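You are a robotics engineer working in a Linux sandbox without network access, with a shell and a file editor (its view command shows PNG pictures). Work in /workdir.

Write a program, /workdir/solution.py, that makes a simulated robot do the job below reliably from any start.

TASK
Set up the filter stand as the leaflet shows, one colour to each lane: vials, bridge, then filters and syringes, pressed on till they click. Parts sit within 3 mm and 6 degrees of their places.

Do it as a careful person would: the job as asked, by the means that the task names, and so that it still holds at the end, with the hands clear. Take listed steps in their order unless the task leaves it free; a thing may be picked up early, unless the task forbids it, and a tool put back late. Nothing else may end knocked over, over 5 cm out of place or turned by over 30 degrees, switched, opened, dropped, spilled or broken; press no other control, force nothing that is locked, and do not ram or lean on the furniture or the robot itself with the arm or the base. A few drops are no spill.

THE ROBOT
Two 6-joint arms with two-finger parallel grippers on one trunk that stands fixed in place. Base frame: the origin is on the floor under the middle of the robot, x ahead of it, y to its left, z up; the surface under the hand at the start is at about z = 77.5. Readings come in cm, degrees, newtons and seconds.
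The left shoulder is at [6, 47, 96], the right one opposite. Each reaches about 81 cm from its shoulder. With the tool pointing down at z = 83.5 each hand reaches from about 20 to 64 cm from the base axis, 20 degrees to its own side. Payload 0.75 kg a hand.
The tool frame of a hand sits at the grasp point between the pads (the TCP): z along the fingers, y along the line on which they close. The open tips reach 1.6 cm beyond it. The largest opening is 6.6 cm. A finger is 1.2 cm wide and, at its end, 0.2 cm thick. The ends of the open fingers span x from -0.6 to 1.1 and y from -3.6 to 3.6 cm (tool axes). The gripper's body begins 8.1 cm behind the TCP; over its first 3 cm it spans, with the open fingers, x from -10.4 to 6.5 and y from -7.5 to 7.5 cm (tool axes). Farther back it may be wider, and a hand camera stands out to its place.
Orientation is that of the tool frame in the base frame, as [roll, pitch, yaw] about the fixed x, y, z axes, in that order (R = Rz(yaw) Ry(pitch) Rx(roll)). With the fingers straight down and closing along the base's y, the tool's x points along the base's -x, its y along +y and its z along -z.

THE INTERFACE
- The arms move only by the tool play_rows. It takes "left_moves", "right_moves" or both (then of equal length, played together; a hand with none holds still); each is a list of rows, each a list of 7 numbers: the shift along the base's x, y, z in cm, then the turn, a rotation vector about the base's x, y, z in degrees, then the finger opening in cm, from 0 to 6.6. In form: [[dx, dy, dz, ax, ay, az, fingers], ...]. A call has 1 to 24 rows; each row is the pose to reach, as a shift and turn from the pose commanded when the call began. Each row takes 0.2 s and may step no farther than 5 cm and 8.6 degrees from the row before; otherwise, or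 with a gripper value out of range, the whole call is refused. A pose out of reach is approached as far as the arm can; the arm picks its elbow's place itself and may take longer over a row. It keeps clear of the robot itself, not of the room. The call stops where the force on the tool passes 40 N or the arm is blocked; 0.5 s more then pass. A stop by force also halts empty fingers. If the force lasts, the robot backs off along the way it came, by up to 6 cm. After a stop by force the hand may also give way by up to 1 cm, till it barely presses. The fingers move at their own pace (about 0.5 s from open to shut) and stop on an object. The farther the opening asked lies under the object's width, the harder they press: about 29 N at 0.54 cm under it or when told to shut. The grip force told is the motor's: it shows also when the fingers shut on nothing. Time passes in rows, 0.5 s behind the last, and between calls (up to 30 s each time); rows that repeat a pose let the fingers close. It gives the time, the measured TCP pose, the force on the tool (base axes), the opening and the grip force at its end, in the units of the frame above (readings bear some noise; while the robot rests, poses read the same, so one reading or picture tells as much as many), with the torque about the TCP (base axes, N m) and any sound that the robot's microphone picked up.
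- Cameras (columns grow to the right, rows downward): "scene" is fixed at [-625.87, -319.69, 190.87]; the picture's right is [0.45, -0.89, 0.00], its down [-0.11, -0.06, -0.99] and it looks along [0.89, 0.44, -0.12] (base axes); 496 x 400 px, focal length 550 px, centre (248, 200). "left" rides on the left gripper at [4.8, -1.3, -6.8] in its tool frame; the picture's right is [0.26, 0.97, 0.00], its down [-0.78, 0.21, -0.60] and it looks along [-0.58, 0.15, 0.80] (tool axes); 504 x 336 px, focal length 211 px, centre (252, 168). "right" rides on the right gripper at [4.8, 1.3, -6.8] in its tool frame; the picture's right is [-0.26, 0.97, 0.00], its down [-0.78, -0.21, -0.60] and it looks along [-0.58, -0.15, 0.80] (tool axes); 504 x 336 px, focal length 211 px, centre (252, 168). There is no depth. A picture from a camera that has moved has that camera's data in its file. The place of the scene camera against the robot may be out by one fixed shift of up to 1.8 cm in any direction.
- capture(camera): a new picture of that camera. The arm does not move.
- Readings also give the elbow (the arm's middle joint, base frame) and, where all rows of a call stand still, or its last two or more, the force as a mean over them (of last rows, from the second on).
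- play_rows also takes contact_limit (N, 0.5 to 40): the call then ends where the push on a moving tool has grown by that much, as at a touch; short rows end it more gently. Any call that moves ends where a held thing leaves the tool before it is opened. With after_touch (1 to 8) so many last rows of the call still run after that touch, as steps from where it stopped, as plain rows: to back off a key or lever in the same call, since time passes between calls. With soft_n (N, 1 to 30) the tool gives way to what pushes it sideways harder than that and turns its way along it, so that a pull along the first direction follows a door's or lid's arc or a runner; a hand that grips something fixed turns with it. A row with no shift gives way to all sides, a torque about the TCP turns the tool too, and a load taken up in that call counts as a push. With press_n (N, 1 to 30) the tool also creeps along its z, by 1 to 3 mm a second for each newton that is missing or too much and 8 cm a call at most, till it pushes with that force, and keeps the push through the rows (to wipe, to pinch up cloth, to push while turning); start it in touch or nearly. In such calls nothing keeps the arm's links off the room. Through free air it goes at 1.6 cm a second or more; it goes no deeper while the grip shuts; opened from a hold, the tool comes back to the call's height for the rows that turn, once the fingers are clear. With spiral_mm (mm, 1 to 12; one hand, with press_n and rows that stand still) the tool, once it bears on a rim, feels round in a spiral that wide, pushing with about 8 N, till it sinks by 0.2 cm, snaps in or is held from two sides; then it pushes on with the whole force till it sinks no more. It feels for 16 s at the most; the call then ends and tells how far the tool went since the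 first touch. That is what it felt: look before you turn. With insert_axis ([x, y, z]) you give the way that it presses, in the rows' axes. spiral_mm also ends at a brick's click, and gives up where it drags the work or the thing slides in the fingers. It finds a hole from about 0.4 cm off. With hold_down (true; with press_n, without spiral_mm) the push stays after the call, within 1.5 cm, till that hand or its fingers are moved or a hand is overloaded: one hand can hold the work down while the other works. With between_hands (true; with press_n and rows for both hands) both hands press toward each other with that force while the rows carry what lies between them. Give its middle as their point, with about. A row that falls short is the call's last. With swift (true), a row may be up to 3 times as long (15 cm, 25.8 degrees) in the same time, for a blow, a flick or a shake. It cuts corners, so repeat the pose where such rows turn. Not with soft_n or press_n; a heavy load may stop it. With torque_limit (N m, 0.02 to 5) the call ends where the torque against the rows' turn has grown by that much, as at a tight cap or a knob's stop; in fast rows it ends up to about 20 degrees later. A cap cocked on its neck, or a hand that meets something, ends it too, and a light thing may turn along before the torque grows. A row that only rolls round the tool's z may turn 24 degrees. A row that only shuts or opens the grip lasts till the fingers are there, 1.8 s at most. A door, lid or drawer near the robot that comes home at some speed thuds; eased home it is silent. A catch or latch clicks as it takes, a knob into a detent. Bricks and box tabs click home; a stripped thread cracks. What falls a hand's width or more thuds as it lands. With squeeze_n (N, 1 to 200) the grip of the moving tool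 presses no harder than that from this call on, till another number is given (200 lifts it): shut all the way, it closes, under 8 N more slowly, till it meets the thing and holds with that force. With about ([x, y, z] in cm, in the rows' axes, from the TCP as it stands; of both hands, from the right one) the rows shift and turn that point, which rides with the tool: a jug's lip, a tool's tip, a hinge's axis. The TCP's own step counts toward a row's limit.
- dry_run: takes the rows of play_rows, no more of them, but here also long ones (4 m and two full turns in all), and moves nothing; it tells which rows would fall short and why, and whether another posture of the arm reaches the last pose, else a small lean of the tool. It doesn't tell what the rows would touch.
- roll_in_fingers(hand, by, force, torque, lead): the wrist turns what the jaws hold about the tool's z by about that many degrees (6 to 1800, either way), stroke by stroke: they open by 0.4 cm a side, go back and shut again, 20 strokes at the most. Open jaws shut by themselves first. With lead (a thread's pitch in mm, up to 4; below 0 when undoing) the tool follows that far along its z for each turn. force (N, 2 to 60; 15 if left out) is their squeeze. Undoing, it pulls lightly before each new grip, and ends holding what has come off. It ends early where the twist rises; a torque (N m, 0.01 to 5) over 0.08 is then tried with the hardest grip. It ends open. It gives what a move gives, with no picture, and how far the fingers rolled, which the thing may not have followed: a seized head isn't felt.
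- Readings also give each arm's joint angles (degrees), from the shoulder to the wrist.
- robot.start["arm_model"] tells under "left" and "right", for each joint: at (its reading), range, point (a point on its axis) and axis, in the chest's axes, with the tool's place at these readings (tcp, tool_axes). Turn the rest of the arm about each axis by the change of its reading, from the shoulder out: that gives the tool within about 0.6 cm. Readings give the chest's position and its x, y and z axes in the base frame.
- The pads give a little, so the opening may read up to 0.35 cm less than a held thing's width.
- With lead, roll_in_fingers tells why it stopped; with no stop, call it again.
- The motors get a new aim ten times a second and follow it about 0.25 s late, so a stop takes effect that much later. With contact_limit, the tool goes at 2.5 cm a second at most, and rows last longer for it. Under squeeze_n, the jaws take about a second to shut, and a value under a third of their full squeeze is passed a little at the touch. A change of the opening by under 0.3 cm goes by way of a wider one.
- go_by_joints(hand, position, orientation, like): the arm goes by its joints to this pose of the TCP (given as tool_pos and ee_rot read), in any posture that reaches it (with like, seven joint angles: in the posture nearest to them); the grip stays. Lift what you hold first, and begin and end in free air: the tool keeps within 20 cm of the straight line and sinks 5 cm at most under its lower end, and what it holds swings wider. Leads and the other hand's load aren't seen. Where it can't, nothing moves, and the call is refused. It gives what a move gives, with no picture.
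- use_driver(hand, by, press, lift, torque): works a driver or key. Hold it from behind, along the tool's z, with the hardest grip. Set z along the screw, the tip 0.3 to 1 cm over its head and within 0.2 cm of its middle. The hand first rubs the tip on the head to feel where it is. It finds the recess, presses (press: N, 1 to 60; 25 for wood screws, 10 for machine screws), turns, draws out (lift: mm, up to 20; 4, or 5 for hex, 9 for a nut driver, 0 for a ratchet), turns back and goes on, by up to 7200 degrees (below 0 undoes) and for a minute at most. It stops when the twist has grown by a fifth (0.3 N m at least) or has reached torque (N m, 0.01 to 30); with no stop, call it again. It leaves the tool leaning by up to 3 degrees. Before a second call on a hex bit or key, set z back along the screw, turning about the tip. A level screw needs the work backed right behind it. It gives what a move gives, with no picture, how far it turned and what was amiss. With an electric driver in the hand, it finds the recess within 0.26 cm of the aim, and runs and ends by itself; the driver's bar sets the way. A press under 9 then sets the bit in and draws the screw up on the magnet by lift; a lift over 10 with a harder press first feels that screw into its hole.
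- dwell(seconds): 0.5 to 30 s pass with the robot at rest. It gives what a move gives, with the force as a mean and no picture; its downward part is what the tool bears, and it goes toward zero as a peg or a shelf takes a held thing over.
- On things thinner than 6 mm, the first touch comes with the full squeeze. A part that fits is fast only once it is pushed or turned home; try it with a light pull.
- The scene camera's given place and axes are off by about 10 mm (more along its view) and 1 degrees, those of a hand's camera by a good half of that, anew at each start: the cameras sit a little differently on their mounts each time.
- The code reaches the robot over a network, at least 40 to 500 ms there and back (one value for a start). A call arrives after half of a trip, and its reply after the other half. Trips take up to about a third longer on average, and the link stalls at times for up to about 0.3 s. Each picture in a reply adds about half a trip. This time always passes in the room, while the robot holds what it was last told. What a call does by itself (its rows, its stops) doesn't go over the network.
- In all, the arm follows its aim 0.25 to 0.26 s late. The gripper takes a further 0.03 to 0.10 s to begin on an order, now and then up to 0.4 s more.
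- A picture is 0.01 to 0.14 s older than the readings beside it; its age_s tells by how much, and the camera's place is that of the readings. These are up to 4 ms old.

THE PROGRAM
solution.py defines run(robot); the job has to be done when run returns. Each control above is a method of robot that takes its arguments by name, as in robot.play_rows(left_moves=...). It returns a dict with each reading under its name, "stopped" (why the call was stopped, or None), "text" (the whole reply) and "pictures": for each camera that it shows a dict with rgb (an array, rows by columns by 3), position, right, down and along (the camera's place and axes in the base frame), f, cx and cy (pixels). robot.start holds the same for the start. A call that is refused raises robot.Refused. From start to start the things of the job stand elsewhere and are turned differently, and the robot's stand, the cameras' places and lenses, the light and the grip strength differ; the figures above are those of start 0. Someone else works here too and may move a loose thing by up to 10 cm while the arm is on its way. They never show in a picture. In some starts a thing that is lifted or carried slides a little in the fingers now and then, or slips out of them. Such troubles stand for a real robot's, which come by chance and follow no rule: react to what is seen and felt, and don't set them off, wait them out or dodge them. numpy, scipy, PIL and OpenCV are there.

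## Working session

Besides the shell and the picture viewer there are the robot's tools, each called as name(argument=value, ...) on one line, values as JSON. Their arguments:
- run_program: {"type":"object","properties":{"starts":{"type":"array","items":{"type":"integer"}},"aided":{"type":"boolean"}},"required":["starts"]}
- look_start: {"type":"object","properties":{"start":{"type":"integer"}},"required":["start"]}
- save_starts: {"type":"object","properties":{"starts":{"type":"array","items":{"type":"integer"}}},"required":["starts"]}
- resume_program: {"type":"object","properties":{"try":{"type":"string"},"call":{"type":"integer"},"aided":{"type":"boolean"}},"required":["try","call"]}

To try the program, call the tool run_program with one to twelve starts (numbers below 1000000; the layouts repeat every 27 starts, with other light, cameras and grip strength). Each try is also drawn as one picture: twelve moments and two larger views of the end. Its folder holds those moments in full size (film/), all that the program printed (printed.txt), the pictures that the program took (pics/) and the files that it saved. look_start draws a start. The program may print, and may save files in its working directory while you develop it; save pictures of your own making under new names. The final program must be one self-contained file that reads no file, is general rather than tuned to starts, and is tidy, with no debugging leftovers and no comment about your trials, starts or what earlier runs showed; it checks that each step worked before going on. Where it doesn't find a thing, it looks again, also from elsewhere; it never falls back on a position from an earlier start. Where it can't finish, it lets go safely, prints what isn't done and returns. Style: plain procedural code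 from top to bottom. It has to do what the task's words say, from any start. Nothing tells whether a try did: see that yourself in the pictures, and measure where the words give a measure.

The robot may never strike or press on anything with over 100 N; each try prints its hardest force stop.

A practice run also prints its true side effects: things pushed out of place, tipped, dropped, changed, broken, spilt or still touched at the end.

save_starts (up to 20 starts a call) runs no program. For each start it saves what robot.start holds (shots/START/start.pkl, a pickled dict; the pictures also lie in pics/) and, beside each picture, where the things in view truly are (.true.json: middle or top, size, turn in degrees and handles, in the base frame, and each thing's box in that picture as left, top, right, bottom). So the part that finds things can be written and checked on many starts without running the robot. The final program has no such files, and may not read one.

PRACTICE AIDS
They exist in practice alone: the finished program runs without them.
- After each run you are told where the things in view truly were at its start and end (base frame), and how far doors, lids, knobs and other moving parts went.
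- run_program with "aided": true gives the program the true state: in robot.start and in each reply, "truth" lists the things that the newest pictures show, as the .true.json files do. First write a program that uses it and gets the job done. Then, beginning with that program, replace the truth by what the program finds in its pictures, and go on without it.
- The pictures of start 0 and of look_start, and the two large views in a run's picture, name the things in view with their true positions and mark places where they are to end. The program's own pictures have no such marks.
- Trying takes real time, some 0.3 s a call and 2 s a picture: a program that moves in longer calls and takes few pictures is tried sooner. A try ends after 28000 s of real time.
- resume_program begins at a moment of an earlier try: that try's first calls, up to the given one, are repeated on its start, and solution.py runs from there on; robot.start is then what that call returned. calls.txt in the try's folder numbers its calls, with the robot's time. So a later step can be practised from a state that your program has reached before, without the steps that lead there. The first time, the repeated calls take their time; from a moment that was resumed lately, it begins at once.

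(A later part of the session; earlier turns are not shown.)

```bash
cd /workdir && cat src/e_world.py | tail -n +301
```

```text
def settled(pose, name, tipped):
    """The pose of a thing that hasn't fallen, set level on the table or in its block."""
    level = np.r_[pose[0][:2], TABLE + REST.get(THINGS[name]['kind'], 0)], rz(bearing(pose[1][:, 0]))
    return pose if tipped else level


def set_loose(name, pose, share=1.0):
    """Takes a thing to stand or lie about at this pose."""
    put(name, None, settled(pose, name, fallen(pose)), looseness(name, pose) * share)


def candidates(pic, name, near=None, tipped=False):
    """All good fits of a thing to the picture, if need be only within near cm of its last place."""
    view, H, edges_at, out = camera(pic), camera_slope(pic), viewer(pic, name), []
    for pose in guesses(pic, name, tipped):
        rel, rest = compose(invert(view), pose), settled(pose, name, tipped)
        cov = carry(rel) @ H @ COV @ H.T @ carry(rel).T + np.diag(SHAPE_SIGMA ** 2)
        if near is not None and norm((pose[0] - where(name)[0])[:2]) > near + 3 * np.sqrt(cov[0, 0] + cov[1, 1]):
            continue
        width = np.clip(pic['lens'][0] / norm(rel[0]) * (1.5 if THINGS[name]['kind'] in PATCH else .7), 3.5, 14)
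        cov, prior = cov + spread(name, pose, looseness(name, rest)), compose(invert(view), rest)
        found = fit(pic, edges_at, rel, cov, width, prior)
        if tipped and convincing(found, .3):
            found = fit(pic, edges_at, found['rel'], cov, 3, prior)
        white = tipped and name == 'bridge' and convincing(found, .7) and found['count'] >= 35
        if white or (convincing(found, CLEAR) and found['tinted'] >= 40):
            found.update(pose=settled(compose(view, found['rel']), name, tipped), score=found['count'] * found['match'] ** 4)
            out.append(found)
    return out


def track(pic, name, match=FAIR):
    """Refines the belief by a thing that shows where it is expected. Gives None if it can't show there at all."""
    rel, H = relation(pic, name)
    cov = H @ COV @ H.T + np.diag(SHAPE_SIGMA ** 2)
    edges_at = viewer(pic, name)
    edges = edges_at(rel)
    if len(edges[0]) < 24:
        return None
    J = edge_slopes(edges, rel, pic['lens'])[2]
    blur = np.sqrt(np.einsum('ni,ij,nj->n', J, cov, J).max())
    found = fit(pic, edges_at, rel, cov, np.clip(2.5 * blur + 1.5, 3, pic['lens'][0] / norm(rel[0]) + 3))
    if convincing(found, match):
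        step, shrink, surprise = weigh(pic, name, found)
        if surprise < 30:
            absorb(step, shrink)
            explain(pic, edges, found['rel'])
            if THINGS[name]['on'] is None and THINGS[name]['kind'] in ('vial', 'filter'):
                tell_ends(pic, name, found['rel'])
            return True
    return False


def tell_ends(pic, name, rel):
    """Sums what speaks for a part's top being its top: a vial's narrow neck, a filter's white face. Turns the belief over if need be."""
    thing, middle = THINGS[name], MIDDLES[THINGS[name]['kind']][0] * UP
    eye = invert(rel)[0] - middle
    steep, across = eye[2] / norm(eye), rz(bearing(eye))[:, 1]

    def colours(points):
        u = project(points @ rel[1].T + rel[0], pic['lens']).astype(np.float32)
        return cv2.remap(pic['img'], u[None], None, cv2.INTER_LINEAR, borderMode=cv2.BORDER_REPLICATE)[0] + 10
    if thing['kind'] == 'vial':
        light = [[[np.log(colours(s * r * across + span((z - .2) * UP, (z + .2) * UP)).mean()) for r in (1.26, 1.6)]
                  for s in (-1, 1)] for z in (.55, 5.35)]
        foot, neck = np.minimum(abs(np.diff(light)), .3).mean((1, 2))
        thing['ends'] += (foot - neck) * (1 - steep ** 2)
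    else:
        face = colours(ring(0, D['f1'] if steep > 0 else D['f0'], .75, 16, 0)[0])
        thing['ends'] += (np.median(face.min(1) / face.max(1)) - .65) * steep
    if thing['ends'] < 0:
        thing['ends'] *= -1
        set_loose(name, compose(thing['pose'], (2 * middle, turn([180, 0, 0]))), .2)


def tell_lanes(pic):
    """Which end of a fallen bridge is which shows only in its colours. Turns the belief round if they say so."""
    rel, evidence = relation(pic, 'bridge')[0], 0
    eye = invert(rel)[0]
    for k, x in enumerate(LANES):
        P = placed(ring(x, D['deck'], 1.1, 12, k)[0], rel)
        u = project(P, pic['lens'])
        colours = pic['img'][tuple(u[in_picture(u, P[:, 2])].astype(int).T[::-1])] + 10
        evidence += (colours @ (CHANNELS[k] - CHANNELS[3 - k]) / colours.max(1)).sum() / 12
    if evidence < -.6 and eye[2] - D['deck'] > .2 * norm(eye):
        thing = THINGS['bridge']
        put('bridge', thing['on'], compose(thing['pose'], (np.zeros(3), rz(180))), GRIPPED if thing['on'] else [.3, .3, .2, 2, 2, 2])


def notice_slip(pic, name):
    """Moves the belief if a part shows clearly better as slid in the fingers, or swung about their closing line."""
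    thing, edges_at = THINGS[name], viewer(pic, name)
    hand = invert(ARMS[thing['on']]['camera'])
    down = -jaw(thing['on'])[1][2] * [1, 0, 1]

    def slid(drop, angle, sigma):
        rel = compose(hand, compose((drop * down, ry(angle)), thing['pose']))
        return fit(pic, edges_at, rel, spread(name, thing['pose'], sigma) + np.diag(SHAPE_SIGMA ** 2), 6)
    still = slid(0, 0, GRIPPED)
    angles = (0,) if convincing(still) else (0, -8, 8, -16, 16, -26, 26, -38, 38)
    fits = [slid(drop, angle, SLIPPED) for drop in (0, .4, -.4, .8, 1.3) for angle in angles]
    best = max((found for found in fits if convincing(found, FAINT)), key=lambda found: found['count'], default=None)
    if best and best['count'] > 1.15 * (still['count'] if still else 0) + 4:
        put(name, thing['on'], compose(invert(hand), best['rel']), GRIPPED)


def explain(pic, edges, rel):
    """Takes the coloured spots that belong to a thing out of those that are still to be explained."""
    P = edges[0] @ rel[1].T + rel[0]
    for colour in range(4):
        u = (P[:, :2] / P[:, 2:])[edges[3] == colour].astype(np.float32)
        if len(u) > 2:
            rim = cv2.convexHull(u)
            pic['blobs'] = [(k, rays) for k, rays in pic['blobs']
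                            if k != colour or cv2.pointPolygonTest(rim, rays[:, :2].mean(0).tolist(), False) < 0]


def refind(pic, name, near):
    """Looks for a loose thing round its last place, and takes it as moved only if nothing else explains it."""
    last = where(name)
    fits = [f for f in candidates(pic, name, near, fallen(last)) if f['pose'][1][:, 2] @ last[1][:, 2] > 0]
    if not fits:
        return False
    found = max(fits, key=lambda f: f['score'])
    if fallen(last) or weigh(pic, name, found)[2] > 30 or (THINGS[name]['colour'] is None and abs(pose_gap(last, found['pose'])[5]) > 20):
        set_loose(name, found['pose'])
    absorb(*weigh(pic, name, found)[:2])
    return True


def retrack(pic, name):
    """Tracks a thing anew, allowing for the stand or block under it having been nudged."""
    before = COV.copy()
    loosen(root(name), NUDGED)
    if track(pic, name, CLEAR):
        return True
    COV[:] = before
    return False


def discover(name, pics, least=0.0, attitudes=(False,)):
    """Places a thing where most pictures agree on it, if their support is enough."""
    found = [[f for tipped in attitudes for f in candidates(pic, name, None, tipped)] for pic in pics]
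    best = least, None, None
    for pic, f in ((pic, f) for pic, fits in zip(pics, found) for f in fits):
        alike = [[g['score'] for g in fits if norm(g['pose'][0] - f['pose'][0]) < 3 and g['pose'][1][:, 2] @ f['pose'][1][:, 2] > .95]
                 for fits in found]
        best = max(best, (f['score'] + sum(max(scores, default=0) for scores in alike), pic, f), key=lambda option: option[0])
    pic, f = best[1:]
    if f:
        set_loose(name, f['pose'])
        age(pic)
        absorb(*weigh(pic, name, f)[:2])
    return f is not None


def nearest_first(pics, name):
    return sorted(pics, key=lambda pic: norm(camera(pic)[0] - where(name)[0]))


def recover(name, pics, least):
    """Finds a thing that may have fallen in the pictures, and which way round it lies."""
    if not discover(name, pics, least, (False, True)):
        return False
    THINGS[name]['ends'] = .05 if fallen(where(name)) else .4
    for pic in nearest_first(pics, name):
        age(pic)
        track(pic, name)
    return True


def place_block(kind):
    """The block lies under the row of parts that stand in it."""
    spots = np.array([where(name)[0] for name in known([kind])])
    if len(spots) > 1:
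        along = np.linalg.svd(spots[:, :2] - spots[:, :2].mean(0))[2][0]
        offsets = spots[:, :2] @ along
        middle = spots[:, :2].mean(0) + along * ((offsets.min() + offsets.max()) / 2 - offsets.mean())
        put(kind + ' block', None, (np.r_[middle, TABLE], rz(bearing(along))), [.3, .3, .03, .1, .1, 2])


def follow_block(kind, before, seen):
    """Where parts have moved and their block is gone from its place, it has taken the unseen ones along."""
    names = [name for name in known([kind, kind + ' block']) if THINGS[name]['on'] is None and not fallen(where(name))]
    shown = [name for name in names if seen[name]]
    old, new = np.array([before[name] for name in shown]), np.array([where(name)[0] for name in shown])
    if shown and not seen[kind + ' block'] and norm(new - old) > 1.5:
        R = rz(bearing(new[-1] - new[0]) - bearing(old[-1] - old[0]))
        for name in set(names) - set(shown):
            pose = new.mean(0) + R @ (where(name)[0] - old.mean(0)), R @ where(name)[1]
            set_loose(name, pose, np.array([.12, .12, 1, 1, 1, .2]))


def screen_rays(pic):
    """Eye and direction of rays through a picture, each with 1 where it meets dark blue and -1 where something else."""
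    img = cv2.resize(pic['img'], None, fx=1 / 8, fy=1 / 8, interpolation=cv2.INTER_AREA) + 1
    light = img.mean(2) / np.percentile(img.mean(2), 95)
    blue = img[..., 2] / img[..., :2].mean(2)
    blue = (blue > 1.14 * np.median(blue[light > .25])) & (light > .14) & (light < .4) & (img[..., 0] > .75 * img[..., 1])
    signs = np.where(cv2.morphologyEx(blue.astype(np.uint8), cv2.MORPH_OPEN, np.ones((2, 2), np.uint8)), 1, np.where(light > .3, -1, 0))
    cells, (eye, axes) = np.argwhere(signs), camera(pic)
    rays = np.c_[(8 * cells[:, ::-1] + 3.5 - pic['lens'][1:]) / pic['lens'][0], np.ones(len(cells))] @ axes.T
    return np.c_[np.tile(eye, (len(rays), 1)), rays, signs[tuple(cells.T)]]


def place_monitor(pics):
    """Lays the monitor's screen over the dark blue in the pictures."""
    sights = [rays for rays in map(screen_rays, pics) if (rays[:, 6] > 0).sum() > 10]
    if not sights:
        return
    eyes, rays, signs = np.split(np.concatenate(sights), [3, 6], 1)
    best = 0, np.array([55.0, 0, TABLE]), -90
    for reach, step, sweep in (((24, 90), 3, range(-60, 61, 10)), ((6, 6), 1, range(-18, 19, 3)), ((2, 2), .4, range(-5, 6))):
        middle, yaw = best[1:]
        for R in [rz(yaw + angle) for angle in sweep]:
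            E, V, slides = (eyes - middle) @ R, rays @ R, np.arange(-reach[1], reach[1] + .1, step)
            for y in np.arange(-reach[0], reach[0] + .1, step):
                t = (y - E[:, 1]) / V[:, 1]
                level = (t > 0) & (abs(E[:, 2] + t * V[:, 2] - 20.5) < 12.5)
                scores = (abs((E[:, 0] + t * V[:, 0])[level] - slides[:, None]) < 15) @ signs[level, 0]
                if scores.max() > best[0]:
                    best = scores.max(), middle + R @ [slides[scores.argmax()], y, 0], bearing(R[:, 0])
    if best[0] > .4 * (signs > 0).sum():
        put('monitor', None, (best[1], rz(best[2])), np.zeros(6))


def map_table(pics):
    """Marks the square centimetres of the table that show bare in front of the fingers."""
    cells = np.argwhere(np.ones_like(BARE))
    votes = np.zeros(len(cells))
    for pic in pics:
        eye, axes = camera(pic)
        Y = (np.c_[cells + BARE_CORNER, np.full(len(cells), TABLE)] - eye) @ axes
        u = project(Y, pic['lens'])
        seen = in_picture(u, Y[:, 2]) & (u[:, 1] < 115)
        if seen.sum() > 200:
            column, row = u[seen].astype(int).T
            light = pic['img'][row, column].max(1)
            votes[seen] += np.where(light < 1.7 * np.percentile(light, 30), 1, -.6)
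    BARE[:] = cv2.erode((votes > 0).reshape(BARE.shape).astype(np.uint8), np.ones((3, 3), np.uint8))


def study(pics):
    """Finds the things in a round of pictures, and with them the errors of the arms. Only their colours tell them apart."""
    for name in ['stand', 'bridge'] + PARTS:
        for pic in nearest_first(pics, name) if discover(name, pics) else []:
            age(pic)
            tinted = (viewer(pic, name)(relation(pic, name)[0])[3] < BRIGHT).sum()
            if tinted >= 40 and track(pic, name) is False:
                found = max(candidates(pic, name, 1), key=lambda f: f['score'], default=None)
                if found and weigh(pic, name, found)[2] < 30:
                    absorb(*weigh(pic, name, found)[:2])


def begin_belief():
    for arm in ARMS.values():
        reset_belief(arm['states'], CAL_SIGMA)
        reset_belief(arm['camera states'], np.zeros(6))
        COV[arm['camera states'], arm['camera states']] = arm['camera cov']


def begin(start):
    note(start)
    for k, (h, arm) in enumerate(ARMS.items()):
        mount = compose(invert(read_pose(start, h)), shot_pose(start['pictures'][h]))
        arm.update({'command': arm['q'].copy(), 'lead': np.zeros(6), 'exact': False, 'grip': 6.6, 'cal': np.zeros(21),
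                    'mount': mount, 'camera': mount, 'last seen': arm['q'],
                    'states': slice(27 * k, 27 * k + 21), 'camera states': slice(27 * k + 21, 27 * k + 27)})
    for k, name in enumerate(NAMES):
        colour, kind = (COLOURS.index(name.split()[0]), name.split()[1]) if name in PARTS else (None, name)
        THINGS[name] = dict(kind=kind, colour=colour, pose=None, on=None, ends=np.inf, misses=0, states=slice(54 + 6 * k, 60 + 6 * k))
```

```bash
cd /workdir && cat src/a_kin.py src/b_shape.py
```

```text
import heapq
import itertools
import re

import numpy as np
import cv2
from scipy.spatial import ConvexHull, cKDTree
from scipy.spatial.transform import Rotation as Rot

SIDE = {'left': 1.0, 'right': -1.0}
UPPER, CRANK, FORE, HAND = 30.0, 5.955, 30.0, 19.975
LONG = float(np.hypot(UPPER, CRANK))
LIMITS = np.array([[-170, 170], [-100, 68], [8, 172], [-168, 168], [-100, 121], [-168, 168]])
TABLE = 77.5
UP = np.array([0.0, 0.0, 1.0])
EYE = np.eye(3)


def rz(a):
    c, s = np.cos(np.radians(a)), np.sin(np.radians(a))
    return np.array([[c, -s, 0], [s, c, 0], [0, 0, 1.0]])


def ry(a):
    c, s = np.cos(np.radians(a)), np.sin(np.radians(a))
    return np.array([[c, 0, s], [0, 1.0, 0], [-s, 0, c]])


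def turn(v):
    return cv2.Rodrigues(np.radians(np.asarray(v, float)))[0]


def unturn(R):
    return Rot.from_matrix(R).as_rotvec(degrees=True)


def wrap(a):
    return (a + 180) % 360 - 180


def norm(v):
    return float(np.linalg.norm(v))


def bearing(v):
    return float(np.degrees(np.arctan2(v[1], v[0])))


def shoulder(h):
    return np.array([6.0, 47 * SIDE[h], 96.0])


def tool_rot(az, tilt):
    """Fingers leaning by tilt from straight down toward the bearing az, closing level."""
    return rz(az) @ ry(-tilt) @ np.diag([-1.0, 1.0, -1.0])


def chain(h, q):
    """TCP, tool axes, and the points and axes of the six joints."""
    s = -SIDE[h]
    R0 = rz(s * q[0])
    R1 = R0 @ ry(q[1])
    R2 = R1 @ ry(q[2])
    R3 = R2 @ rz(s * q[3])
    R = R3 @ ry(q[4]) @ rz(s * q[5])
    base = shoulder(h)
    elbow = base + R1 @ [CRANK, 0, UPPER]
    wrist = elbow + FORE * R2[:, 2]
    points = np.array([base, base, elbow, wrist, wrist, wrist])
    axes = np.array([s * UP, R0[:, 1], R0[:, 1], s * R2[:, 2], R3[:, 1], s * R[:, 2]])
    return wrist + HAND * R[:, 2], R, points, axes


def jacobian(h, q):
    """Shift (cm) and turn (degrees) of the tool for a degree of each joint."""
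    p, R, points, axes = chain(h, q)
    return np.vstack([np.radians(np.cross(axes, p - points)).T, axes.T])


def joints(h, p, R):
    s = -SIDE[h]
    w = p - R[:, 2] * HAND - shoulder(h)
    az = bearing(w)
    bend = np.arccos(np.clip((w @ w - LONG ** 2 - FORE ** 2) / (2 * LONG * FORE), -1, 1))
    crank = np.degrees(np.arctan2(CRANK, UPPER))
    q1 = np.degrees(np.arctan2(np.hypot(w[0], w[1]), w[2])
                    - np.arctan2(FORE * np.sin(bend), LONG + FORE * np.cos(bend))) - crank
    q2 = np.degrees(bend) + crank
    M = (rz(az) @ ry(q1 + q2)).T @ R
    a, c = bearing(M[:, 2]), bearing([-M[2, 0], M[2, 1]])
    b = np.degrees(np.arccos(np.clip(M[2, 2], -1, 1)))
    return np.array([s * az, q1, q2, s * a, b, s * c])


def loads(h, q):
    """How much of the arm's weight bears on each joint."""
    p, R, points, axes = chain(h, q)
    arm = p - 12 * R[:, 2] - points
    return (axes[:, 1] * arm[:, 0] - axes[:, 0] * arm[:, 1]) / [1, 50, 30, 8, 8, 8]


def true_pose(h, q, cal):
    """Where the jaws really are at the joint readings q: offsets, sag, base shift, jaw offset."""
    p, R = chain(h, q + cal[:6] + cal[6:12] * loads(h, q))[:2]
    return p + cal[12:15] + R @ cal[15:18], R @ turn(cal[18:21])


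def aim(h, p, R, cal):
    """The joint readings at which the jaws really are at p, R."""
    a, A = p, R
    for _ in range(4):
        q = joints(h, a, A)
        b, B = true_pose(h, q, cal)
        a, A = a + p - b, R @ B.T @ A
    return joints(h, a, A)


# ---------------------------------------------------------------- shapes of the things

COLOURS = ['red', 'yellow', 'green', 'blue']
BRIGHT, DARK = 4, 5
CHANNELS = np.array([[1, -.5, -.5], [.5, .5, -1], [-.5, 1, -.5], [-.6, -.4, 1], [1 / 3] * 3, [-1 / 3] * 3], np.float32)
D = dict(pitch=5.0, slot=5.2, pin=11.3, plate=1.9, sa=12.83, sb=4.82, well=1.49, pw=1.6, py0=-4.3, py1=-2.1,
         deck=2.82, ba=12.61, bb=1.61, bw=1.6, bh=1.4, eye=.43, port=3.6,
         vr=1.42, v0=1.33, v1=4.52, fr=1.645, f0=1.0, f1=1.9, ff=.09, fz=1.9, fw=1.05, f2=2.8,
         sr=.875, s0=4.874, s1=8.455, rod=.54, s2=9.3, s3=11.877, thumb=.928, s4=12.11,
         pr=.764, p0=3.694, br=.852, b0=.986, tr=.213, t0=.07, ka=10.62, kb=3.22, fb=2.0, yb=4.8)
LANES = (np.arange(4) - 1.5) * D['pitch']
SLOTS = (np.arange(4) - 1.5) * D['slot']


def hull(points):
    """A convex solid: its planes, middle, radius and points."""
    points = np.array(points, float)
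    middle = (points.min(0) + points.max(0)) / 2
    planes = np.unique(ConvexHull(points).equations.round(6), axis=0)
    return planes, middle, np.linalg.norm(points - middle, axis=1).max(), points


def span(a, b):
    return np.linspace(a, b, 2 + int(norm(np.subtract(b, a))))


def hexahedron(corners):
    corners = np.array(corners, float)
    wires = [span(corners[i], corners[i + k]) for k in (1, 2, 4) for i in range(8) if not i & k]
    return (*hull(corners)[:3], np.concatenate(wires))


def box(a, b, z0, z1, x=0.0, y=0.0):
    return hexahedron([[x + i * a, y + j * b, z] for i in (-1, 1) for j in (-1, 1) for z in (z0, z1)])


def rod(r, z0, z1, x=0.0):
    return hull([[x + r * np.cos(a), r * np.sin(a), z] for a in np.arange(16) * np.pi / 8 for z in span(z0, z1)])


def cloud(solids):
    points = np.concatenate([solid[3] for solid in solids])
    return points[np.unique(np.round(points / .7), axis=0, return_index=True)[1]]


SOLIDS = {
    'stand': [box(12.85, 4.85, 0, 1.88)] + [rod(r, 1.9, z, x) for x in (-11.3, 11.3) for r, z in ((.75, 7.2), (.4, 10.1))],
    'bridge': [box(12.6, 1.6, 1.6, 2.82)] + [box(1.3, 1.6, 0, 1.6, x) for x in (-11.3, 11.3)] + [rod(.5, 2.8, 3.6, x) for x in LANES],
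    'vial': [rod(1.4, 1.4, 4.5), rod(1.4, 0, 5.7)],
    'filter': [rod(1.57, 1.15, 1.9), rod(.5, 1.8, 2.8), rod(.2, 0, 1.0)],
    'syringe': [rod(.84, 4.9, 8.4), rod(.44, 8.2, 12.0), rod(.8, 12.0, 12.1), rod(.7, 1.2, 3.7), rod(1.3, 8.8, 9.05),
                rod(.84, 1.1, 4.9), rod(.2, 0, 1.0)],
    'filter block': [box(10.6, 3.2, 0, 2.0)],
    'syringe block': [box(10.6, 3.2, 0, 4.8)],
    'monitor': [box(18.3, 3.2, 4.5, 36.3, 0, .5), box(10, 9.8, 0, 2.5, 0, 2.8)],
}
CLOUDS = {kind: cloud(solids) for kind, solids in SOLIDS.items()}


def side(a, b, n, inward, channel):
    """Edge samples: points, tangents, the way into the feature, and the colour channel it shows in."""
    a, b = np.array(a, float), np.array(b, float)
    t = .12 + .76 * (np.arange(n) + .5) / n
    return a + t[:, None] * (b - a), np.tile((b - a) / norm(b - a), (n, 1)), np.tile(np.array(inward, float), (n, 1)), np.full(n, channel)


def frame(x0, x1, y0, y1, z, channel, n=6, m=6):
    return [side([x0, y0, z], [x1, y0, z], n, [0, 1, 0], channel), side([x0, y1, z], [x1, y1, z], n, [0, -1, 0], channel),
            side([x0, y0, z], [x0, y1, z], m, [1, 0, 0], channel), side([x1, y0, z], [x1, y1, z], m, [-1, 0, 0], channel)]


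def ring(x, z, r, n, channel, way=1):
    a = np.arange(n) * 2 * np.pi / n
    u = np.c_[np.cos(a), np.sin(a), 0 * a]
    return [x, 0, z] + r * u, np.cross(UP, u), -way * u, np.full(n, channel)


def drum(r, z0, z1, channel, eye, n=40, m=8, ends=(0, 1), capped=True):
    """The outline of an upright cylinder, or of a mere sleeve, as seen from eye."""
    out = []
    for end in ends:
        z = (z0, z1)[end]
        P, T, I, K = ring(0, z, r, n, channel)
        wall = ((P - eye) * I).sum(1) > 0
        cap = capped and (eye[2] > z if end else eye[2] < z)
        I = I if cap else np.tile(UP * (-1 if end else 1), (n, 1))
        out.append([v[wall != cap] for v in (P, T, I, K)])
    d = np.hypot(eye[0], eye[1])
    for s in (-1, 1) if d > 1.05 * r else ():
        a = np.arctan2(eye[1], eye[0]) + s * np.arccos(r / d)
        u = np.array([np.cos(a), np.sin(a), 0])
        out.append(side(r * u + z0 * UP, r * u + z1 * UP, m, -u, channel))
    return out


def rounded(parts, fillet, eye):
    """An outline grown by the radius of its rounded edges."""
    P, T, I, K = (np.concatenate(v) for v in zip(*parts))
    n = np.cross(T, P - eye)
    n *= -np.sign((n * I).sum(1))[:, None] / np.linalg.norm(n, axis=1, keepdims=True)
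    return [(P + fillet * n, T, -n, K)]


def slab(a, b, z, eye):
    """The outline of a white block on the dark table."""
    out = []
    for u, v in (([a, 0, 0], [0, b, 0]), ([-a, 0, 0], [0, b, 0]), ([0, b, 0], [a, 0, 0]), ([0, -b, 0], [a, 0, 0])):
        u, v = np.array(u), np.array(v)
        near = (eye - u) @ u > 0
        lift = 0 if near else z
        out.append(side(u - v + lift * UP, u + v + lift * UP, int(2.5 * norm(v)), UP if near else -u / norm(u), BRIGHT))
    return out


def flank(eye):
    """The outline of one side of the bridge, which shows white when it has fallen on the other."""
    half = [(D['ba'], D['deck']), (D['ba'], 0), (10, 0), (10, 1.6)]
    corners = np.array([[x, np.sign(eye[1]) * D['bb'], z] for x, z in half + [(-x, z) for x, z in half[::-1]]])
    parts = [side(a, b, 4 + int(norm(b - a)), np.cross([0, 1, 0], b - a) / norm(b - a), BRIGHT)
             for a, b in zip(corners, np.roll(corners, -1, 0))]
    return [np.concatenate(v) for v in zip(*parts)]


def outline(kind, colour, eye):
    if kind == 'stand':
        parts = frame(-D['sa'], D['sa'], -D['sb'], D['sb'], D['plate'], BRIGHT, 24, 10)
        for k, x in enumerate(LANES):
            parts += frame(x - D['pw'], x + D['pw'], D['py0'], D['py1'], D['plate'] + .04, k)
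            parts.append(ring(x, D['plate'], D['well'], 20, DARK))
    elif kind == 'bridge':
        parts = frame(-D['ba'], D['ba'], -D['bb'], D['bb'], D['deck'], BRIGHT, 24, 4)
        parts += [ring(x, D['deck'], D['eye'], 12, DARK) for x in (-D['pin'], D['pin'])]
        for k, x in enumerate(LANES):
            parts += frame(x - D['bw'], x + D['bw'], -D['bh'], D['bh'], D['deck'] + .02, k)
    elif kind == 'vial':
        parts = drum(D['vr'], D['v0'], D['v1'], colour, eye, 48, 12, capped=False)
    elif kind == 'filter':
        parts = rounded(drum(D['fr'] - D['ff'], D['f0'] + D['ff'], D['f1'] - D['ff'], colour, eye, 56, 3), D['ff'], eye)
        if eye[2] > D['f1'] + .15 * np.hypot(eye[0], eye[1]):
            parts.append(ring(0, D['fz'], D['fw'], 24, colour, -1))
    elif kind == 'syringe':
        parts = drum(D['sr'], D['s0'], D['s1'], colour, eye, 24, 14, (0, 1) if eye[2] < D['s1'] else (0,), False)
        parts += drum(D['rod'], D['s2'], D['s3'], colour, eye, 0, 10, ())
        parts += drum(D['thumb'], D['s3'], D['s4'], colour, eye, 28, 1)
        parts += drum(D['pr'], D['p0'], 4.5, DARK, eye, 20, 0, (0,), False)
        parts += drum(D['br'], D['b0'], 4.5, BRIGHT, eye, 24, 12, (0,), False)
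        parts += drum(D['tr'], D['t0'], .7, BRIGHT, eye, 10, 3, (0,), False)
    else:
        z, r = (D['fb'], .6) if kind == 'filter block' else (D['yb'], .98)
        parts = slab(D['ka'], D['kb'], z, eye) + [ring(x, z, r, 16, DARK) for x in SLOTS]
    return [np.concatenate(v) for v in zip(*parts)]


def finger_corners(opening, s, back):
    """Inner and outer corners of one finger, so far behind its end, in the jaw frame."""
    y = opening / 2
    return np.array([[x, s * (y + w), 1.51 - back] for x in (-.249 - .357 * back, .74 + .202 * back)
                     for w in (.007 + .099 * back, .192 + .436 * back)])


def fingers(opening, length):
    return [hexahedron(np.r_[finger_corners(opening, s, 0), finger_corners(opening, s, length)]) for s in (-1, 1)]


def finger_outline(opening):
    parts = []
    for s in (-1, 1):
        tip, mid, far = (finger_corners(opening, s, back) for back in (0, 4.2, 5.5))
        if opening > 2.5:
            parts += [side(tip[0], far[0], 24, [.3, s, 0], DARK), side(tip[0], tip[2], 8, [0, s, -1], DARK)]
        parts.append(side(tip[3], mid[3], 24, [-1, 0, -.2], DARK))
    return [np.concatenate(v) for v in zip(*parts)]


def hidden(eye, points, solids, slack):
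    """Which points lie behind one of the solids, these grown by slack."""
    out = np.zeros(len(points), bool)
    rays = points - eye
    length = (rays ** 2).sum(1)
    for planes, middle, radius, _ in solids:
        t = np.clip(rays @ (middle - eye) / length, 0, 1)
        near = np.flatnonzero(((eye + t[:, None] * rays - middle) ** 2).sum(1) < (radius + max(slack, 0)) ** 2)
        if len(near):
            gap = planes[:, :3] @ eye + planes[:, 3] - slack
            rate = rays[near] @ planes[:, :3].T
            t = -gap / np.where(abs(rate) < 1e-9, 1e-9, rate)
            enter = np.where(rate <= -1e-9, t, 0).max(1)
            leave = np.where(rate > -1e-9, t, 1).min(1)
            out[near] |= np.maximum(enter, 0) < np.minimum(leave, 1 - .25 / np.sqrt(length[near]))
    return out
```

```bash
cd /workdir && cat src/c_fit.py src/d_move.py; cat dev/tail.py dev/x19.py
```

```text
# ---------------------------------------------------------------- fitting shapes to pictures

EDGE_BIAS, FAINTEST = .15, 3.5


def project(Y, lens):
    return Y[:, :2] / np.maximum(Y[:, 2:], .3) * lens[0] + lens[1:]


def in_picture(u, depth, margin=4):
    return (depth > 1) & (u[:, 0] > margin) & (u[:, 0] < 503 - margin) & (u[:, 1] > margin) & (u[:, 1] < 335 - margin)


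def edge_normals(edges, t, R, lens):
    P, T, I = (v @ R.T for v in edges[:3])
    P = P + t
    u = project(P, lens)
    along, inward = project(P + .01 * T, lens) - u, project(P + .01 * I, lens) - u
    n = np.c_[along[:, 1], -along[:, 0]]
    n /= np.linalg.norm(n, axis=1, keepdims=True) + 1e-12
    return P, u, n * -np.sign((n * inward).sum(1))[:, None]


def peak(values, weights):
    """Where each row has its weighted maximum, between the samples, and how high that is."""
    j = np.argmax((values * weights)[:, 1:-1], 1) + 1
    k = np.arange(len(j))
    a, b, c = values[k, j - 1], values[k, j], values[k, j + 1]
    height = np.where((b >= a) & (b >= c) & (weights[k, j] > 0), b, 0)
    return j + np.clip(.5 * (a - c) / np.minimum(a - 2 * b + c, -1e-6), -1, 1), height


def edge_offsets(img, u, n, channel, width):
    """How far out along each normal the feature's edge lies (px), by its colour and by its light, and its strength."""
    s = np.arange(-width - 3, width + 3.01, .5)
    at = (u[:, None] + n[:, None] * s[None, :, None]).astype(np.float32)
    across = np.c_[-n[:, 1], n[:, 0]].astype(np.float32)
    profile = sum(cv2.remap(img, at[..., 0] + k * across[:, :1], at[..., 1] + k * across[:, 1:], cv2.INTER_CUBIC,
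                            borderMode=cv2.BORDER_REPLICATE) for k in (-.7, 0, .7)) / 3
    coded, linear = (v[:, :-4] + 2 * v[:, 1:-3] - 2 * v[:, 3:-1] - v[:, 4:] for v in (profile / 4, profile ** 2))
    s = s[2:-2]
    drop = np.einsum('nsk,nk->ns', coded, CHANNELS[channel]) + .25 * (channel < BRIGHT)[:, None] * abs(coded.mean(2))
    inside = np.argmax(profile[:, :-4] @ CHANNELS[:BRIGHT].T, 2)
    allowed = (abs(s) <= width + .01) & ((inside == channel[:, None]) | (channel >= BRIGHT)[:, None])
    j, strength = peak(drop, np.exp(-.5 * (s / (width + .5)) ** 2) * allowed)
    near = abs(np.arange(len(s)) - j[:, None]) <= 2.5
    step = (linear * near[..., None]).sum(1)
    exact, height = peak(np.einsum('nsk,nk->ns', linear, step), near)
    return s[0] + .5 * j, s[0] + .5 * np.where(height > 0, exact, j), strength


def pose_gap(a, b):
    """The shift (cm) and turn (degrees) from pose a to pose b, in a's axes."""
    return np.r_[(b[0] - a[0]) @ a[1], np.degrees(cv2.Rodrigues(a[1].T @ b[1])[0].ravel())]


def nudge(a, d):
    return a[0] + a[1] @ d[:3], a[1] @ turn(d[3:])


def compose(a, b):
    return a[0] + a[1] @ b[0], a[1] @ b[1]


def placed(points, pose):
    return points @ pose[1].T + pose[0]


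def invert(a):
    return -a[0] @ a[1], a[1].T


def carry(b):
    """How a nudge of a pose shows in the pose b that rides on it."""
    A = np.zeros((6, 6))
    A[:3, :3] = A[3:, 3:] = b[1].T
    A[:3, 3:] = b[1].T @ np.radians(np.cross(EYE, b[0]).T)
    return A


def edge_slopes(edges, rel, lens):
    """Where edge samples show, their outward normals, and how far a nudge of the pose moves them out (px)."""
    P, u, n = edge_normals(edges, *rel, lens)
    z = np.maximum(P[:, 2:], .3)
    g = (np.c_[n, -(n * P[:, :2]).sum(1, keepdims=True) / z] * lens[0] / z) @ rel[1]
    return u, n, np.c_[g, np.radians(np.cross(edges[0], g))], in_picture(u, P[:, 2])


def fit(pic, edges_at, rel, cov, width, prior=None):
    """Moves the pose rel (thing in camera) till the edges lie on the picture's. Gives None if too little shows."""
    prior = rel if prior is None else prior
    firm = np.linalg.inv(cov)
    widths = np.r_[np.geomspace(width, 1.5, int(2.5 + 2.5 * np.log(width))), 1.5]
    for step, width in enumerate(widths):
        if step in (0, len(widths) // 2):
            edges = edges_at(rel)
            if len(edges[0]) < 12:
                return None
        u, n, J, seen = edge_slopes(edges, rel, pic['lens'])
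        rough, off, strength = edge_offsets(pic['img'], u, n, edges[3], width)
        w = (seen & (strength > FAINTEST)) / (1 + (off / (.3 * width)) ** 2) ** 2 / max(.45, .3 * width) ** 2
        J = np.c_[J, edges[3][:, None] == np.arange(6)]
        A, b = J.T @ (J * w[:, None]), J.T @ (w * off)
        bias = A[:6, 6:] / (np.diag(A)[6:] + EDGE_BIAS ** -2)
        info, pull = A[:6, :6] - bias @ A[6:, :6], b[:6] - bias @ b[6:]
        last = rel
        rel = nudge(rel, np.linalg.solve(info + firm, pull - firm @ pose_gap(prior, rel)))
    if seen.sum() < 12:
        return None
    good = seen & (strength > FAINTEST) & (abs(rough) < max(1, .05 * pic['lens'][0] / norm(rel[0])))
    tinted = seen & (edges[3] < BRIGHT)
    return dict(rel=rel, at=last, info=info, pull=pull, count=int(good.sum()), share=good.sum() / seen.sum(),
                tinted=int(tinted.sum()), match=good[tinted if tinted.sum() > 8 else seen].mean())


# ---------------------------------------------------------------- driving the arms

ROBOT = {}
ARMS = {'left': {}, 'right': {}}
SOUNDS = []


def read_pose(reply, h):
    return np.array(reply[h + '_tool_pos'], float), Rot.from_euler('xyz', reply[h + '_ee_rot'], degrees=True).as_matrix()


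def note(reply):
    for h, arm in ARMS.items():
        arm.update(q=joints(h, *read_pose(reply, h)), opening=reply[h + '_opening'])
    SOUNDS.extend(re.findall('snap|click|pop|thud', str(reply.get('heard'))))


def jaw(h):
    return true_pose(h, ARMS[h]['q'], ARMS[h]['cal'])


def friction(h, q):
    """How far each joint sags from its command, and the half width of the band in which it sticks."""
    p, R, points, axes = chain(h, q)
    reach = norm((p - 12 * R[:, 2] - points[0])[:2]) - 33
    low = np.array([-.2, -.1 + .02 * reach, 0, -.1, -.15, -.1])
    high = np.array([.2, 1.4 + .06 * reach, .85, .1, .25, .1])
    return (low + high) / 2, (high - low) / 2


def between(h, a, b, shift, angle):
    """Joint steps from a to b, none of which moves the tool by more than shift or angle."""
    n = max(1, int(np.ceil(abs(b - a).max() / 12)))
    while True:
        path = [a + (b - a) * k / n for k in range(n + 1)]
        poses = [chain(h, q)[:2] for q in path]
        gaps = np.array([pose_gap(u, v) for u, v in zip(poses, poses[1:])])
        worst = max(np.linalg.norm(gaps[:, :3], axis=1).max() / shift, np.linalg.norm(gaps[:, 3:], axis=1).max() / angle)
        if worst <= 1:
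            return path[1:]
        n = max(n + 1, int(n * worst))


def play(h, commands):
    """Plays joint commands as rows. Gives False if the arm was stopped on its way."""
    arm = ARMS[h]
    path = [q for a, b in zip([arm['command']] + commands, commands) for q in between(h, a, b, 4.8, 8.3)]
    for i in range(0, len(path), 24):
        p0, R0 = chain(h, arm['command'])[:2]
        poses = [chain(h, q)[:2] for q in path[i:i + 24]]
        rows = [[float(v) for v in (*(p - p0), *unturn(R @ R0.T), arm['grip'])] for p, R in poses]
        reply = ROBOT['it'].play_rows(**{h + '_moves': rows})
        note(reply)
        arm['command'] = path[i:i + 24][-1]
        if reply['stopped'] or 'out of reach' in reply['text'] or norm(read_pose(reply, h)[0] - poses[-1][0]) > 9:
            arm.update(command=arm['q'].copy(), lead=np.zeros(6), exact=False)
            return False
    return True


def follow(h, path):
    """Takes the arm through these joint readings, commanding ahead by sag and friction."""
    arm = ARMS[h]
    commands = []
    for last, q in zip([arm['q']] + path, path):
        arm['lead'] = np.clip(arm['lead'] + (q - last) / .06, -1, 1)
        sag, band = friction(h, q)
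        commands.append(q - sag + arm['lead'] * band)
    return play(h, commands + commands[-1:])


def straight(h, start, goal, step):
    """Joint readings along the straight line between two poses of the jaws."""
    gap = pose_gap(start, goal)
    n = int(np.ceil(max(norm(gap[:3]) / step, norm(gap[3:]) / 5, .1)))
    return [aim(h, *nudge(start, gap * k / n), ARMS[h]['cal']) for k in range(1, n + 1)]


def glide(h, goal, step=1.5):
    return follow(h, straight(h, jaw(h), goal, step))


def synchronise(h):
    """Makes the commanded pose known again, which it isn't at the start or after a stop."""
    arm = ARMS[h]
    q = arm['q'] - friction(h, arm['q'])[0]
    p, R = chain(h, q)[:2]
    try:
        reply = ROBOT['it'].go_by_joints(hand=h, position=p.tolist(), like=np.insert(q, 2, 0).tolist(),
                                         orientation=Rot.from_matrix(R).as_euler('xyz', degrees=True).tolist())
    except ROBOT['it'].Refused:
        return
    note(reply)
    arm.update(command=q, lead=np.zeros(6), exact=not reply['stopped'])


def inch(h, dq, rows=2):
    """A small step of single joints from the last command; the others rest amid their friction."""
    arm = ARMS[h]
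    lead = np.where(abs(dq) > .02, np.sign(dq), 0)
    start = arm['command'] + (lead - arm['lead']) * friction(h, arm['q'])[1] * [.8, .85, .58, .8, .8, .8]
    arm['lead'] = lead
    return play(h, [start + dq * k / rows for k in range(1, rows + 1)] + [start + dq])


def levers(h, point):
    """How far a point that rides with the tool goes for a degree of each joint."""
    p, R, points, axes = chain(h, ARMS[h]['q'])
    return np.radians(np.cross(axes, point - points)).T


def centre(h, offset, spot, tolerance):
    """Brings a point given in the jaw frame over a spot, where the shoulder alone will lower it."""
    for _ in range(5):
        p, R = jaw(h)
        point = p + R @ offset
        J = levers(h, point)
        miss = spot - point
        miss = miss[:2] - J[:2, 1] * miss[2] / J[2, 1]
        if norm(miss) < tolerance:
            return True
        A = J[:2, [0, 2]] - np.outer(J[:2, 1], J[2, [0, 2]]) / J[2, 1]
        dq = np.linalg.solve(A.T @ A + .004 * np.eye(2), A.T @ miss)
        dq = np.clip(dq * (abs(dq) * np.linalg.norm(A, axis=0) > .5 * tolerance), -.5, .5) * [.9, .75]
        if not inch(h, np.array([dq[0], 0, dq[1], 0, 0, 0])):
            break
    return False


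def sink(h, depth):
    """Lowers the tool by the shoulder alone, which pushes straight down and not aside."""
    dq = depth / -levers(h, jaw(h)[0])[2, 1]
    return inch(h, np.array([0, dq, 0, 0, 0, 0]), int(np.ceil(depth / .2)))


def swung(h, pose, rise):
    """The pose from which the shoulder alone lowers the jaws by rise to the given one."""
    q = aim(h, *pose, ARMS[h]['cal'])
    return true_pose(h, q - [0, np.degrees(rise / norm((pose[0] - shoulder(h))[:2])), 0, 0, 0, 0], ARMS[h]['cal'])


def set_grip(h, opening):
    ARMS[h]['grip'] = opening
    inch(h, np.zeros(6), 3)
    if opening > 0 and abs(ARMS[h]['opening'] - opening) > .3:
        inch(h, np.zeros(6), 3)


# ---- dev only
import pickle, time, traceback, copy
np.set_printoptions(precision=2, suppress=True, linewidth=200)
LOG, TRACE = [], []
def say(*a): TRACE.append('%3d %s' % (len(LOG) - 1, ' '.join(str(v) for v in a)))
class Spy:
    def __init__(s, r): s.r = r; s.start = r.start; s.Refused = r.Refused; LOG.append(('start', {}, dict(r.start)))
    def __getattr__(s, name):
        def f(**kw):
            if len(LOG) > 1500: raise RuntimeError('too many calls')
            try: r = getattr(s.r, name)(**kw)
            except s.r.Refused as e: say('REFUSED', name, e); raise
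            LOG.append((name, kw, dict(r)))
            if name != 'capture':
                old = {h: dict(a) for h, a in ARMS.items()}; n0 = len(SOUNDS); note(r); del SOUNDS[n0:]
                LOG[-1][2]['state'] = {n: where(n) for n in known() if root(n) in ARMS}
                for h in ARMS: ARMS[h].update(old[h])
            if r.get('stopped') or r.get('heard') or 'out of reach' in r['text']: say('   !!', name, r.get('stopped'), r.get('heard'), 'REACH' * ('out of reach' in r['text']))
            return r
        return f
def _traced(fname):
    g = globals()[fname]
    def f(*a, **k):
        t = time.process_time(); say(' ' * _traced.d + fname, *[v for v in a if isinstance(v, (str, float, int))]); _traced.d += 1
        try: r = g(*a, **k)
        finally: _traced.d -= 1
        n = len(TRACE)
        if fname in ('look', 'survey'):
            LOG[-1][2]['belief'] = copy.deepcopy(({n: (t['on'], t['pose']) for n, t in THINGS.items()}, {h: {k: v for k, v in a.items() if k != 'picture'} for h, a in ARMS.items()}, COV.copy(), BARE.copy()))
        out = ''.join(sorted(''.join(w[0] for w in n.split()) + ' ' for n in r)) if isinstance(r, set) else ' '.join(''.join(w[0] for w in n.split()) + '!' * (not v) for n, v in r.items() if v is not None) if isinstance(r, dict) else '' if fname == 'survey' else [v for v in r if isinstance(v, (str, float, int))] if isinstance(r, tuple) else r
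        if TRACE[-1].split()[1] == fname and '->' not in TRACE[-1]: TRACE[-1] += ' -> %s' % (out,)
        else: say(' ' * _traced.d + fname, '->', out)
        return r
    globals()[fname] = f
_traced.d = 0
for _f in 'survey look take fit_part deliver lower set_down snap_in put_away search press_again lay_down'.split():
    if _f in globals() and _f != 'put': _traced(_f)
_travel = travel
def travel(h, pose):
    r = _travel(h, pose)
    if not r: say('   travel FAILED', h, pose[0])
    return r
_take = take
def take(h, name, twist, hold):
    g = applied(where(name), twist, hold['pose']); say('  plan', h, name, 'at', where(name)[0], 'tilt %.0f az %.0f' % (np.degrees(np.arccos(-g[1][2, 2])), bearing(np.cross(g[1][:, 1], UP))))
    return _take(h, name, twist, hold)
_put = put
def put(name, on, pose, sigma):
    if on is None and 'belief' in str([k for r in LOG[:30] for k in r[2]]): say('   put', name, pose[0], 'was', where(name)[0] if THINGS[name]['pose'] is not None else None)
    _put(name, on, pose, sigma)
_run = run
def run(robot):
    try: _run(Spy(robot))
    except Exception: traceback.print_exc(); TRACE.append(traceback.format_exc())
    finally:
        pickle.dump(LOG, open('log.pkl', 'wb')); open('trace.txt', 'w').write('\n'.join(TRACE) + '\n')
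        print('calls', len(LOG), 'cpu %.0f' % time.process_time(), 'heard', [r.get('heard') for n, k, r in LOG if r.get('heard')])


# ---- dev only: lets chosen parts go in mid-carry
DROP = {}
_travel0 = travel
def travel(h, pose):
    if 'rng' not in DROP and 'stand' in known():
        rng = DROP['rng'] = np.random.default_rng(int(abs(where('stand')[0][0]) * 1000))
        DROP['names'] = [COLOURS[rng.integers(4)] + ' ' + kind for kind in DROP_KINDS if kind != 'bridge'] + ['bridge'] * ('bridge' in DROP_KINDS)
    name = carried(h)
    if name in DROP.get('names', []):
        DROP['names'].remove(name)
        stops = find_way(h, aim(h, *pose, ARMS[h]['cal']))
        if stops:
            path = eased(h, stops); n = max(1, int(len(path) * DROP['rng'].uniform(.05, .9)))
            follow(h, path[:n]); say('DROP', name, where(name)[0])
            ARMS[h]['grip'] = ARMS[h]['opening'] + 1.0; inch(h, np.zeros(6), 4); set_grip(h, 0)
            ARMS[h].update(command=ARMS[h]['q'].copy(), lead=np.zeros(6), exact=False)
            return False
    return _travel0(h, pose)
```

```bash
cd /workdir && cat dev/s.sh dev/an.py dev/b4.py dev/b5.py; dev/s.sh 044_start252 130 170; echo; dev/s.sh 044_start253 130 230
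```

```text
#!/bin/bash
grep -v "plan_route\|best_order" /workdir/runs/*$1/trace.txt | awk -v a=$2 -v b=$3 '$1>=a && $1<=b' | grep -v "deliver -> None" | sed 's/  */ /g; s/look right/lr/; s/look left/ll/' | cut -c1-150| tr '\n' '|'; echo
exec(open('/workdir/dev/lib.py').read())
def restore(L,i):
    begin(L[0][2])
    for j in range(i,-1,-1):
        if 'belief' in L[j][2]:
            T,A,C=L[j][2]['belief'][:3]
            for n,(on,pose) in T.items(): THINGS[n].update(on=on,pose=pose)
            for h in A: ARMS[h].update(pickle.loads(pickle.dumps(A[h])))
            COV[:]=C; return j
def tr(r,name):
    k=THINGS[name]['kind']; p=r['state'][name][0] if name in r.get('state',{}) else where(name)[0]
    c=[x for x in r.get('truth',[]) if TN.get(x['name'])==k]
    return min(c,key=lambda x:norm(p-np.r_[x['centre'][:2],x['foot_top_z'][0]])) if c else None
if __name__=='__main__' and len(sys.argv)>2 and sys.argv[0].endswith('an.py'):
    L=loadlog(sys.argv[1])
    for span_ in sys.argv[2:]:
      a,b=map(int,span_.split('-')); lastq={}
      for i in range(a,b+1):
        n,kw,r=L[i]; restore(L,i)
        if n=='capture': print(i,'capture'); continue
        h='left' if 'left_moves' in kw or kw.get('hand')=='left' else 'right'
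        q=joints(h,*read_pose(r,h)); s='%d %s %2d dq %s F %s op %.2f'%(i,h[0],len(kw.get(h+'_moves',[])),q-lastq.get(h,q),np.round(r[h+'_wrist_force']),r[h+'_opening']); lastq[h]=q
        for name,p in r['state'].items():
            if THINGS[seat(name)[0]]['pose'] is None: continue
            g=seat_pose(seat(name)); s+=' | est %s tilt %.1f'%(p[0]-g[0],np.degrees(np.arccos(min(1,p[1][2,2]))))
            x=tr(r,name); st=[y for y in r.get('truth',[]) if y['name']=='filter stand']; st=st or [y for y in alltruth(L[:i]) if y['name']=='filter stand'][-1:]
            if x and st:
                c=THINGS[name]['colour']; gx=np.array(st[0]['centre'][:2])+rz(bearing(where('stand')[1][:,0]))[:2,0]*(LANES[c] if c is not None else 0)
                z0={'vial':.65,'bridge':7.1,'filter':9.95,'syringe':12.08}[THINGS[name]['kind']]+TABLE
                s+=' true %s t%s'%(np.r_[x['centre'][:2]-gx,x['foot_top_z'][0]-z0],x['tilt'])
        print(s.replace('[ ','[').replace('  ',' ').replace('  ',' '),r.get('heard') or '')
def commands(L):
    cmd={h:read_pose(L[0][2],h) for h in ARMS}; out={}
    for i,(n,kw,r) in enumerate(L):
        if n=='go_by_joints': cmd[kw['hand']]=(np.array(kw['position']),Rot.from_euler('xyz',kw['orientation'],degrees=True).as_matrix())
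        if n=='play_rows':
            for h in ARMS:
                if h+'_moves' in kw:
                    w=np.array(kw[h+'_moves'][-1]); cmd[h]=(cmd[h][0]+w[:3],turn(w[3:6])@cmd[h][1]); out[i]=(h,joints(h,*cmd[h]),joints(h,*read_pose(r,h)),len(kw[h+'_moves']))
    return out
def scatter(x,y,c=None,label='',xl=None,yl=None,w=400,hh=300):
    im=np.full((hh,w,3),255,np.uint8); xl=xl or (min(x),max(x)); yl=yl or (min(y),max(y))
    X=lambda a,b:(int(35+(a-xl[0])/(xl[1]-xl[0])*(w-45)),int(hh-20-(b-yl[0])/(yl[1]-yl[0])*(hh-40)))
    for lim,ax in((xl,0),(yl,1)):
        st=min([s for s in(.01,.02,.05,.1,.2,.5,1,2,5,10,20,50) if (lim[1]-lim[0])/s<9])
        for v in np.arange(np.ceil(lim[0]/st)*st,lim[1],st):
            a,b=(X(v,yl[0]),X(v,yl[1])) if ax==0 else (X(xl[0],v),X(xl[1],v)); cv2.line(im,a,b,(150,)*3 if abs(v)<1e-9 else (225,)*3); cv2.putText(im,'%g'%round(v,3),(a[0]-10,a[1]+14) if ax==0 else (2,a[1]+4),0,.35,(0,0,0))
    c=np.zeros(len(x)) if c is None else np.array(c,float); C=cv2.applyColorMap((255*(c-c.min())/(np.ptp(c)+1e-9)).astype(np.uint8),cv2.COLORMAP_JET)[:,0]
    for a,b,k in zip(x,y,C): cv2.circle(im,X(a,b),2,k.tolist(),-1)
    cv2.putText(im,label,(40,14),0,.45,(0,0,0)); return im
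exec(open('/workdir/dev/an.py').read())
L=loadlog(sys.argv[1]); name=sys.argv[2]
for sp in sys.argv[3:]:
  a,b=map(int,sp.split('-'))
  for i in range(a,b+1):
    n,kw,r=L[i]; restore(L,i)
    if n=='capture':
        print(i,'capture',where(name)[0],[ (x['centre'],x['foot_top_z'],x['tilt'],x.get('turn')) for x in r.get('truth',[]) if TN.get(x['name'])==THINGS[name]['kind']][:1]); continue
    h='left' if 'left_moves' in kw or kw.get('hand')=='left' else 'right'; note(r)
    print(i,h[0],len(kw.get(h+'_moves',[])),'jaw',jaw(h)[0],'in thing',compose(invert(where(name)),jaw(h))[0],'F',np.round(r[h+'_wrist_force']),'op',r[h+'_opening'],r['stopped'] or '')
import pickle,glob,sys
for d in sorted(sum((glob.glob('/workdir/runs/%s*'%t) for t in sys.argv[1:]),[])):
    try: L=pickle.load(open(d+'/log.pkl','rb'))
    except Exception: continue
    out=[];last=None
    for i,(n,kw,r) in enumerate(L):
        if r.get('stopped'): out.append('%d STOP %s'%(i,r['stopped'][:30]))
        for x in r.get('truth',[]):
            if x['name']=='port bridge':
                t=round(x['tilt']/8)*8
                if t!=last: out.append('%d: t%d z%.1f'%(i,x['tilt'],x['centre'][2])); last=t
    if len(out)>1: print(d.split('/')[-1],'|'.join(out)[:300])
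138 set_down -> True|140 fit_part -> True|140 ll yellow vial -> s b rv yv|141 deliver bridge|141 plan left bridge at [31.99 20.31 77.49] tilt 20 az 74|141 take left bridge|142 ll bridge -> s b gv|144 ll bridge -> s b|149 take -> True|149 fit_part left bridge -> False|149 put_away left bridge|149 lay_down left bridge -> None|151 put_away -> None|151 search bridge|152 ll bridge -> s|154 ll bridge -> s rv yv gv bv gs bs sb|156 ll bridge -> s rv yv gv bv rf yf gf bf fb|158 ll bridge -> s yv gv bv rf yf gf bf rs ys gs bs fb sb|160 ll bridge -> s rv yv gv bv rs ys bs sb|162 ll bridge -> s rv yv gv bv gs|164 ll bridge -> s yv gv bv|165 search -> True|165 deliver bridge -> None|165 deliver bridge -> None|165 deliver bridge -> None|165 deliver bridge -> None|

130 set_down left red vial 1.25|130 lower left red vial 0.35 -> True|137 set_down -> True|139 fit_part -> True|139 ll red vial -> s rv yv|140 deliver bridge|140 plan left bridge at [31.75 16.16 77.52] tilt 5 az -88|140 take left bridge|142 ll bridge -> s b bv rf yf gf bf fb|144 ll bridge -> s b bv rf yf gf bf fb|151 take -> True|151 fit_part left bridge|153 ll stand -> s b! rv yv gv|156 ll bridge -> b!|158 ll stand -> s b! rv yv gv|161 ll bridge -> b!|163 ll stand -> s b! rv yv gv|166 ll bridge -> b!|168 ll stand -> s b! rv yv gv|171 ll bridge -> b!|173 ll stand -> s b! rv yv gv|176 ll bridge -> b!|178 ll stand -> s b! rv yv gv|181 ll bridge -> b!|182 fit_part -> False|182 put_away left bridge|182 lay_down left bridge|182 travel FAILED left [ 30. -12. 84.99]|182 travel FAILED left [ 30. -12. 84.99]|182 travel FAILED left [ 30. -16. 84.99]|182 travel FAILED left [ 30. -16. 84.99]|182 travel FAILED left [ 30. -20. 84.99]|182 travel FAILED left [ 30. -20. 84.99]|182 travel FAILED left [ 30. -24. 84.99]|182 travel FAILED left [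 30. -24. 84.99]|184 lay_down -> None|184 put_away -> None|184 search bridge|185 ll bridge -> s yv gv bv|187 ll bridge -> s rv yv gv bv gf gs|189 ll bridge -> s yv gv bv rf yf bf fb|191 ll bridge -> s gv bv rf yf gf bf rs ys gs bs fb sb|193 ll bridge -> s rv yv gv bv rf yf gf bf rs ys gs bs fb sb|195 ll bridge -> s rv yv gv bv gs sb|197 ll bridge -> s rv yv gv bv gf|199 lr bridge -> yf bf|201 lr bridge -> rf yf bf gs bs fb sb|203 lr bridge -> yf bf rs ys bs fb sb|205 lr bridge -> s gv bv rf yf gf bf rs ys gs bs fb sb|207 lr bridge -> s gv bv rf yf gf bf rs ys bs fb sb|209 lr bridge -> yf bf gs bs sb|211 lr bridge -> rf yf bf fb|213 ll bridge -> s rv|215 ll bridge -> s rv yv gv bv|217 ll bridge -> s rv yv gv gs bs sb|219 ll bridge -> s yv gv bv rf yf gf bf rs ys gs bs fb sb|221 ll bridge -> s rv yv gv bv rf yf bf fb|224 lr bridge -> |225 travel FAILED right [ 40. -45. 108.]|225 travel FAILED right [ 44. -25. 110.]|227 lr bridge -> s yv gv bv rf gf rs ys gs bs fb sb|229 lr bridge -> rf yf gf fb|230 search -> False|230 search bridge|
```

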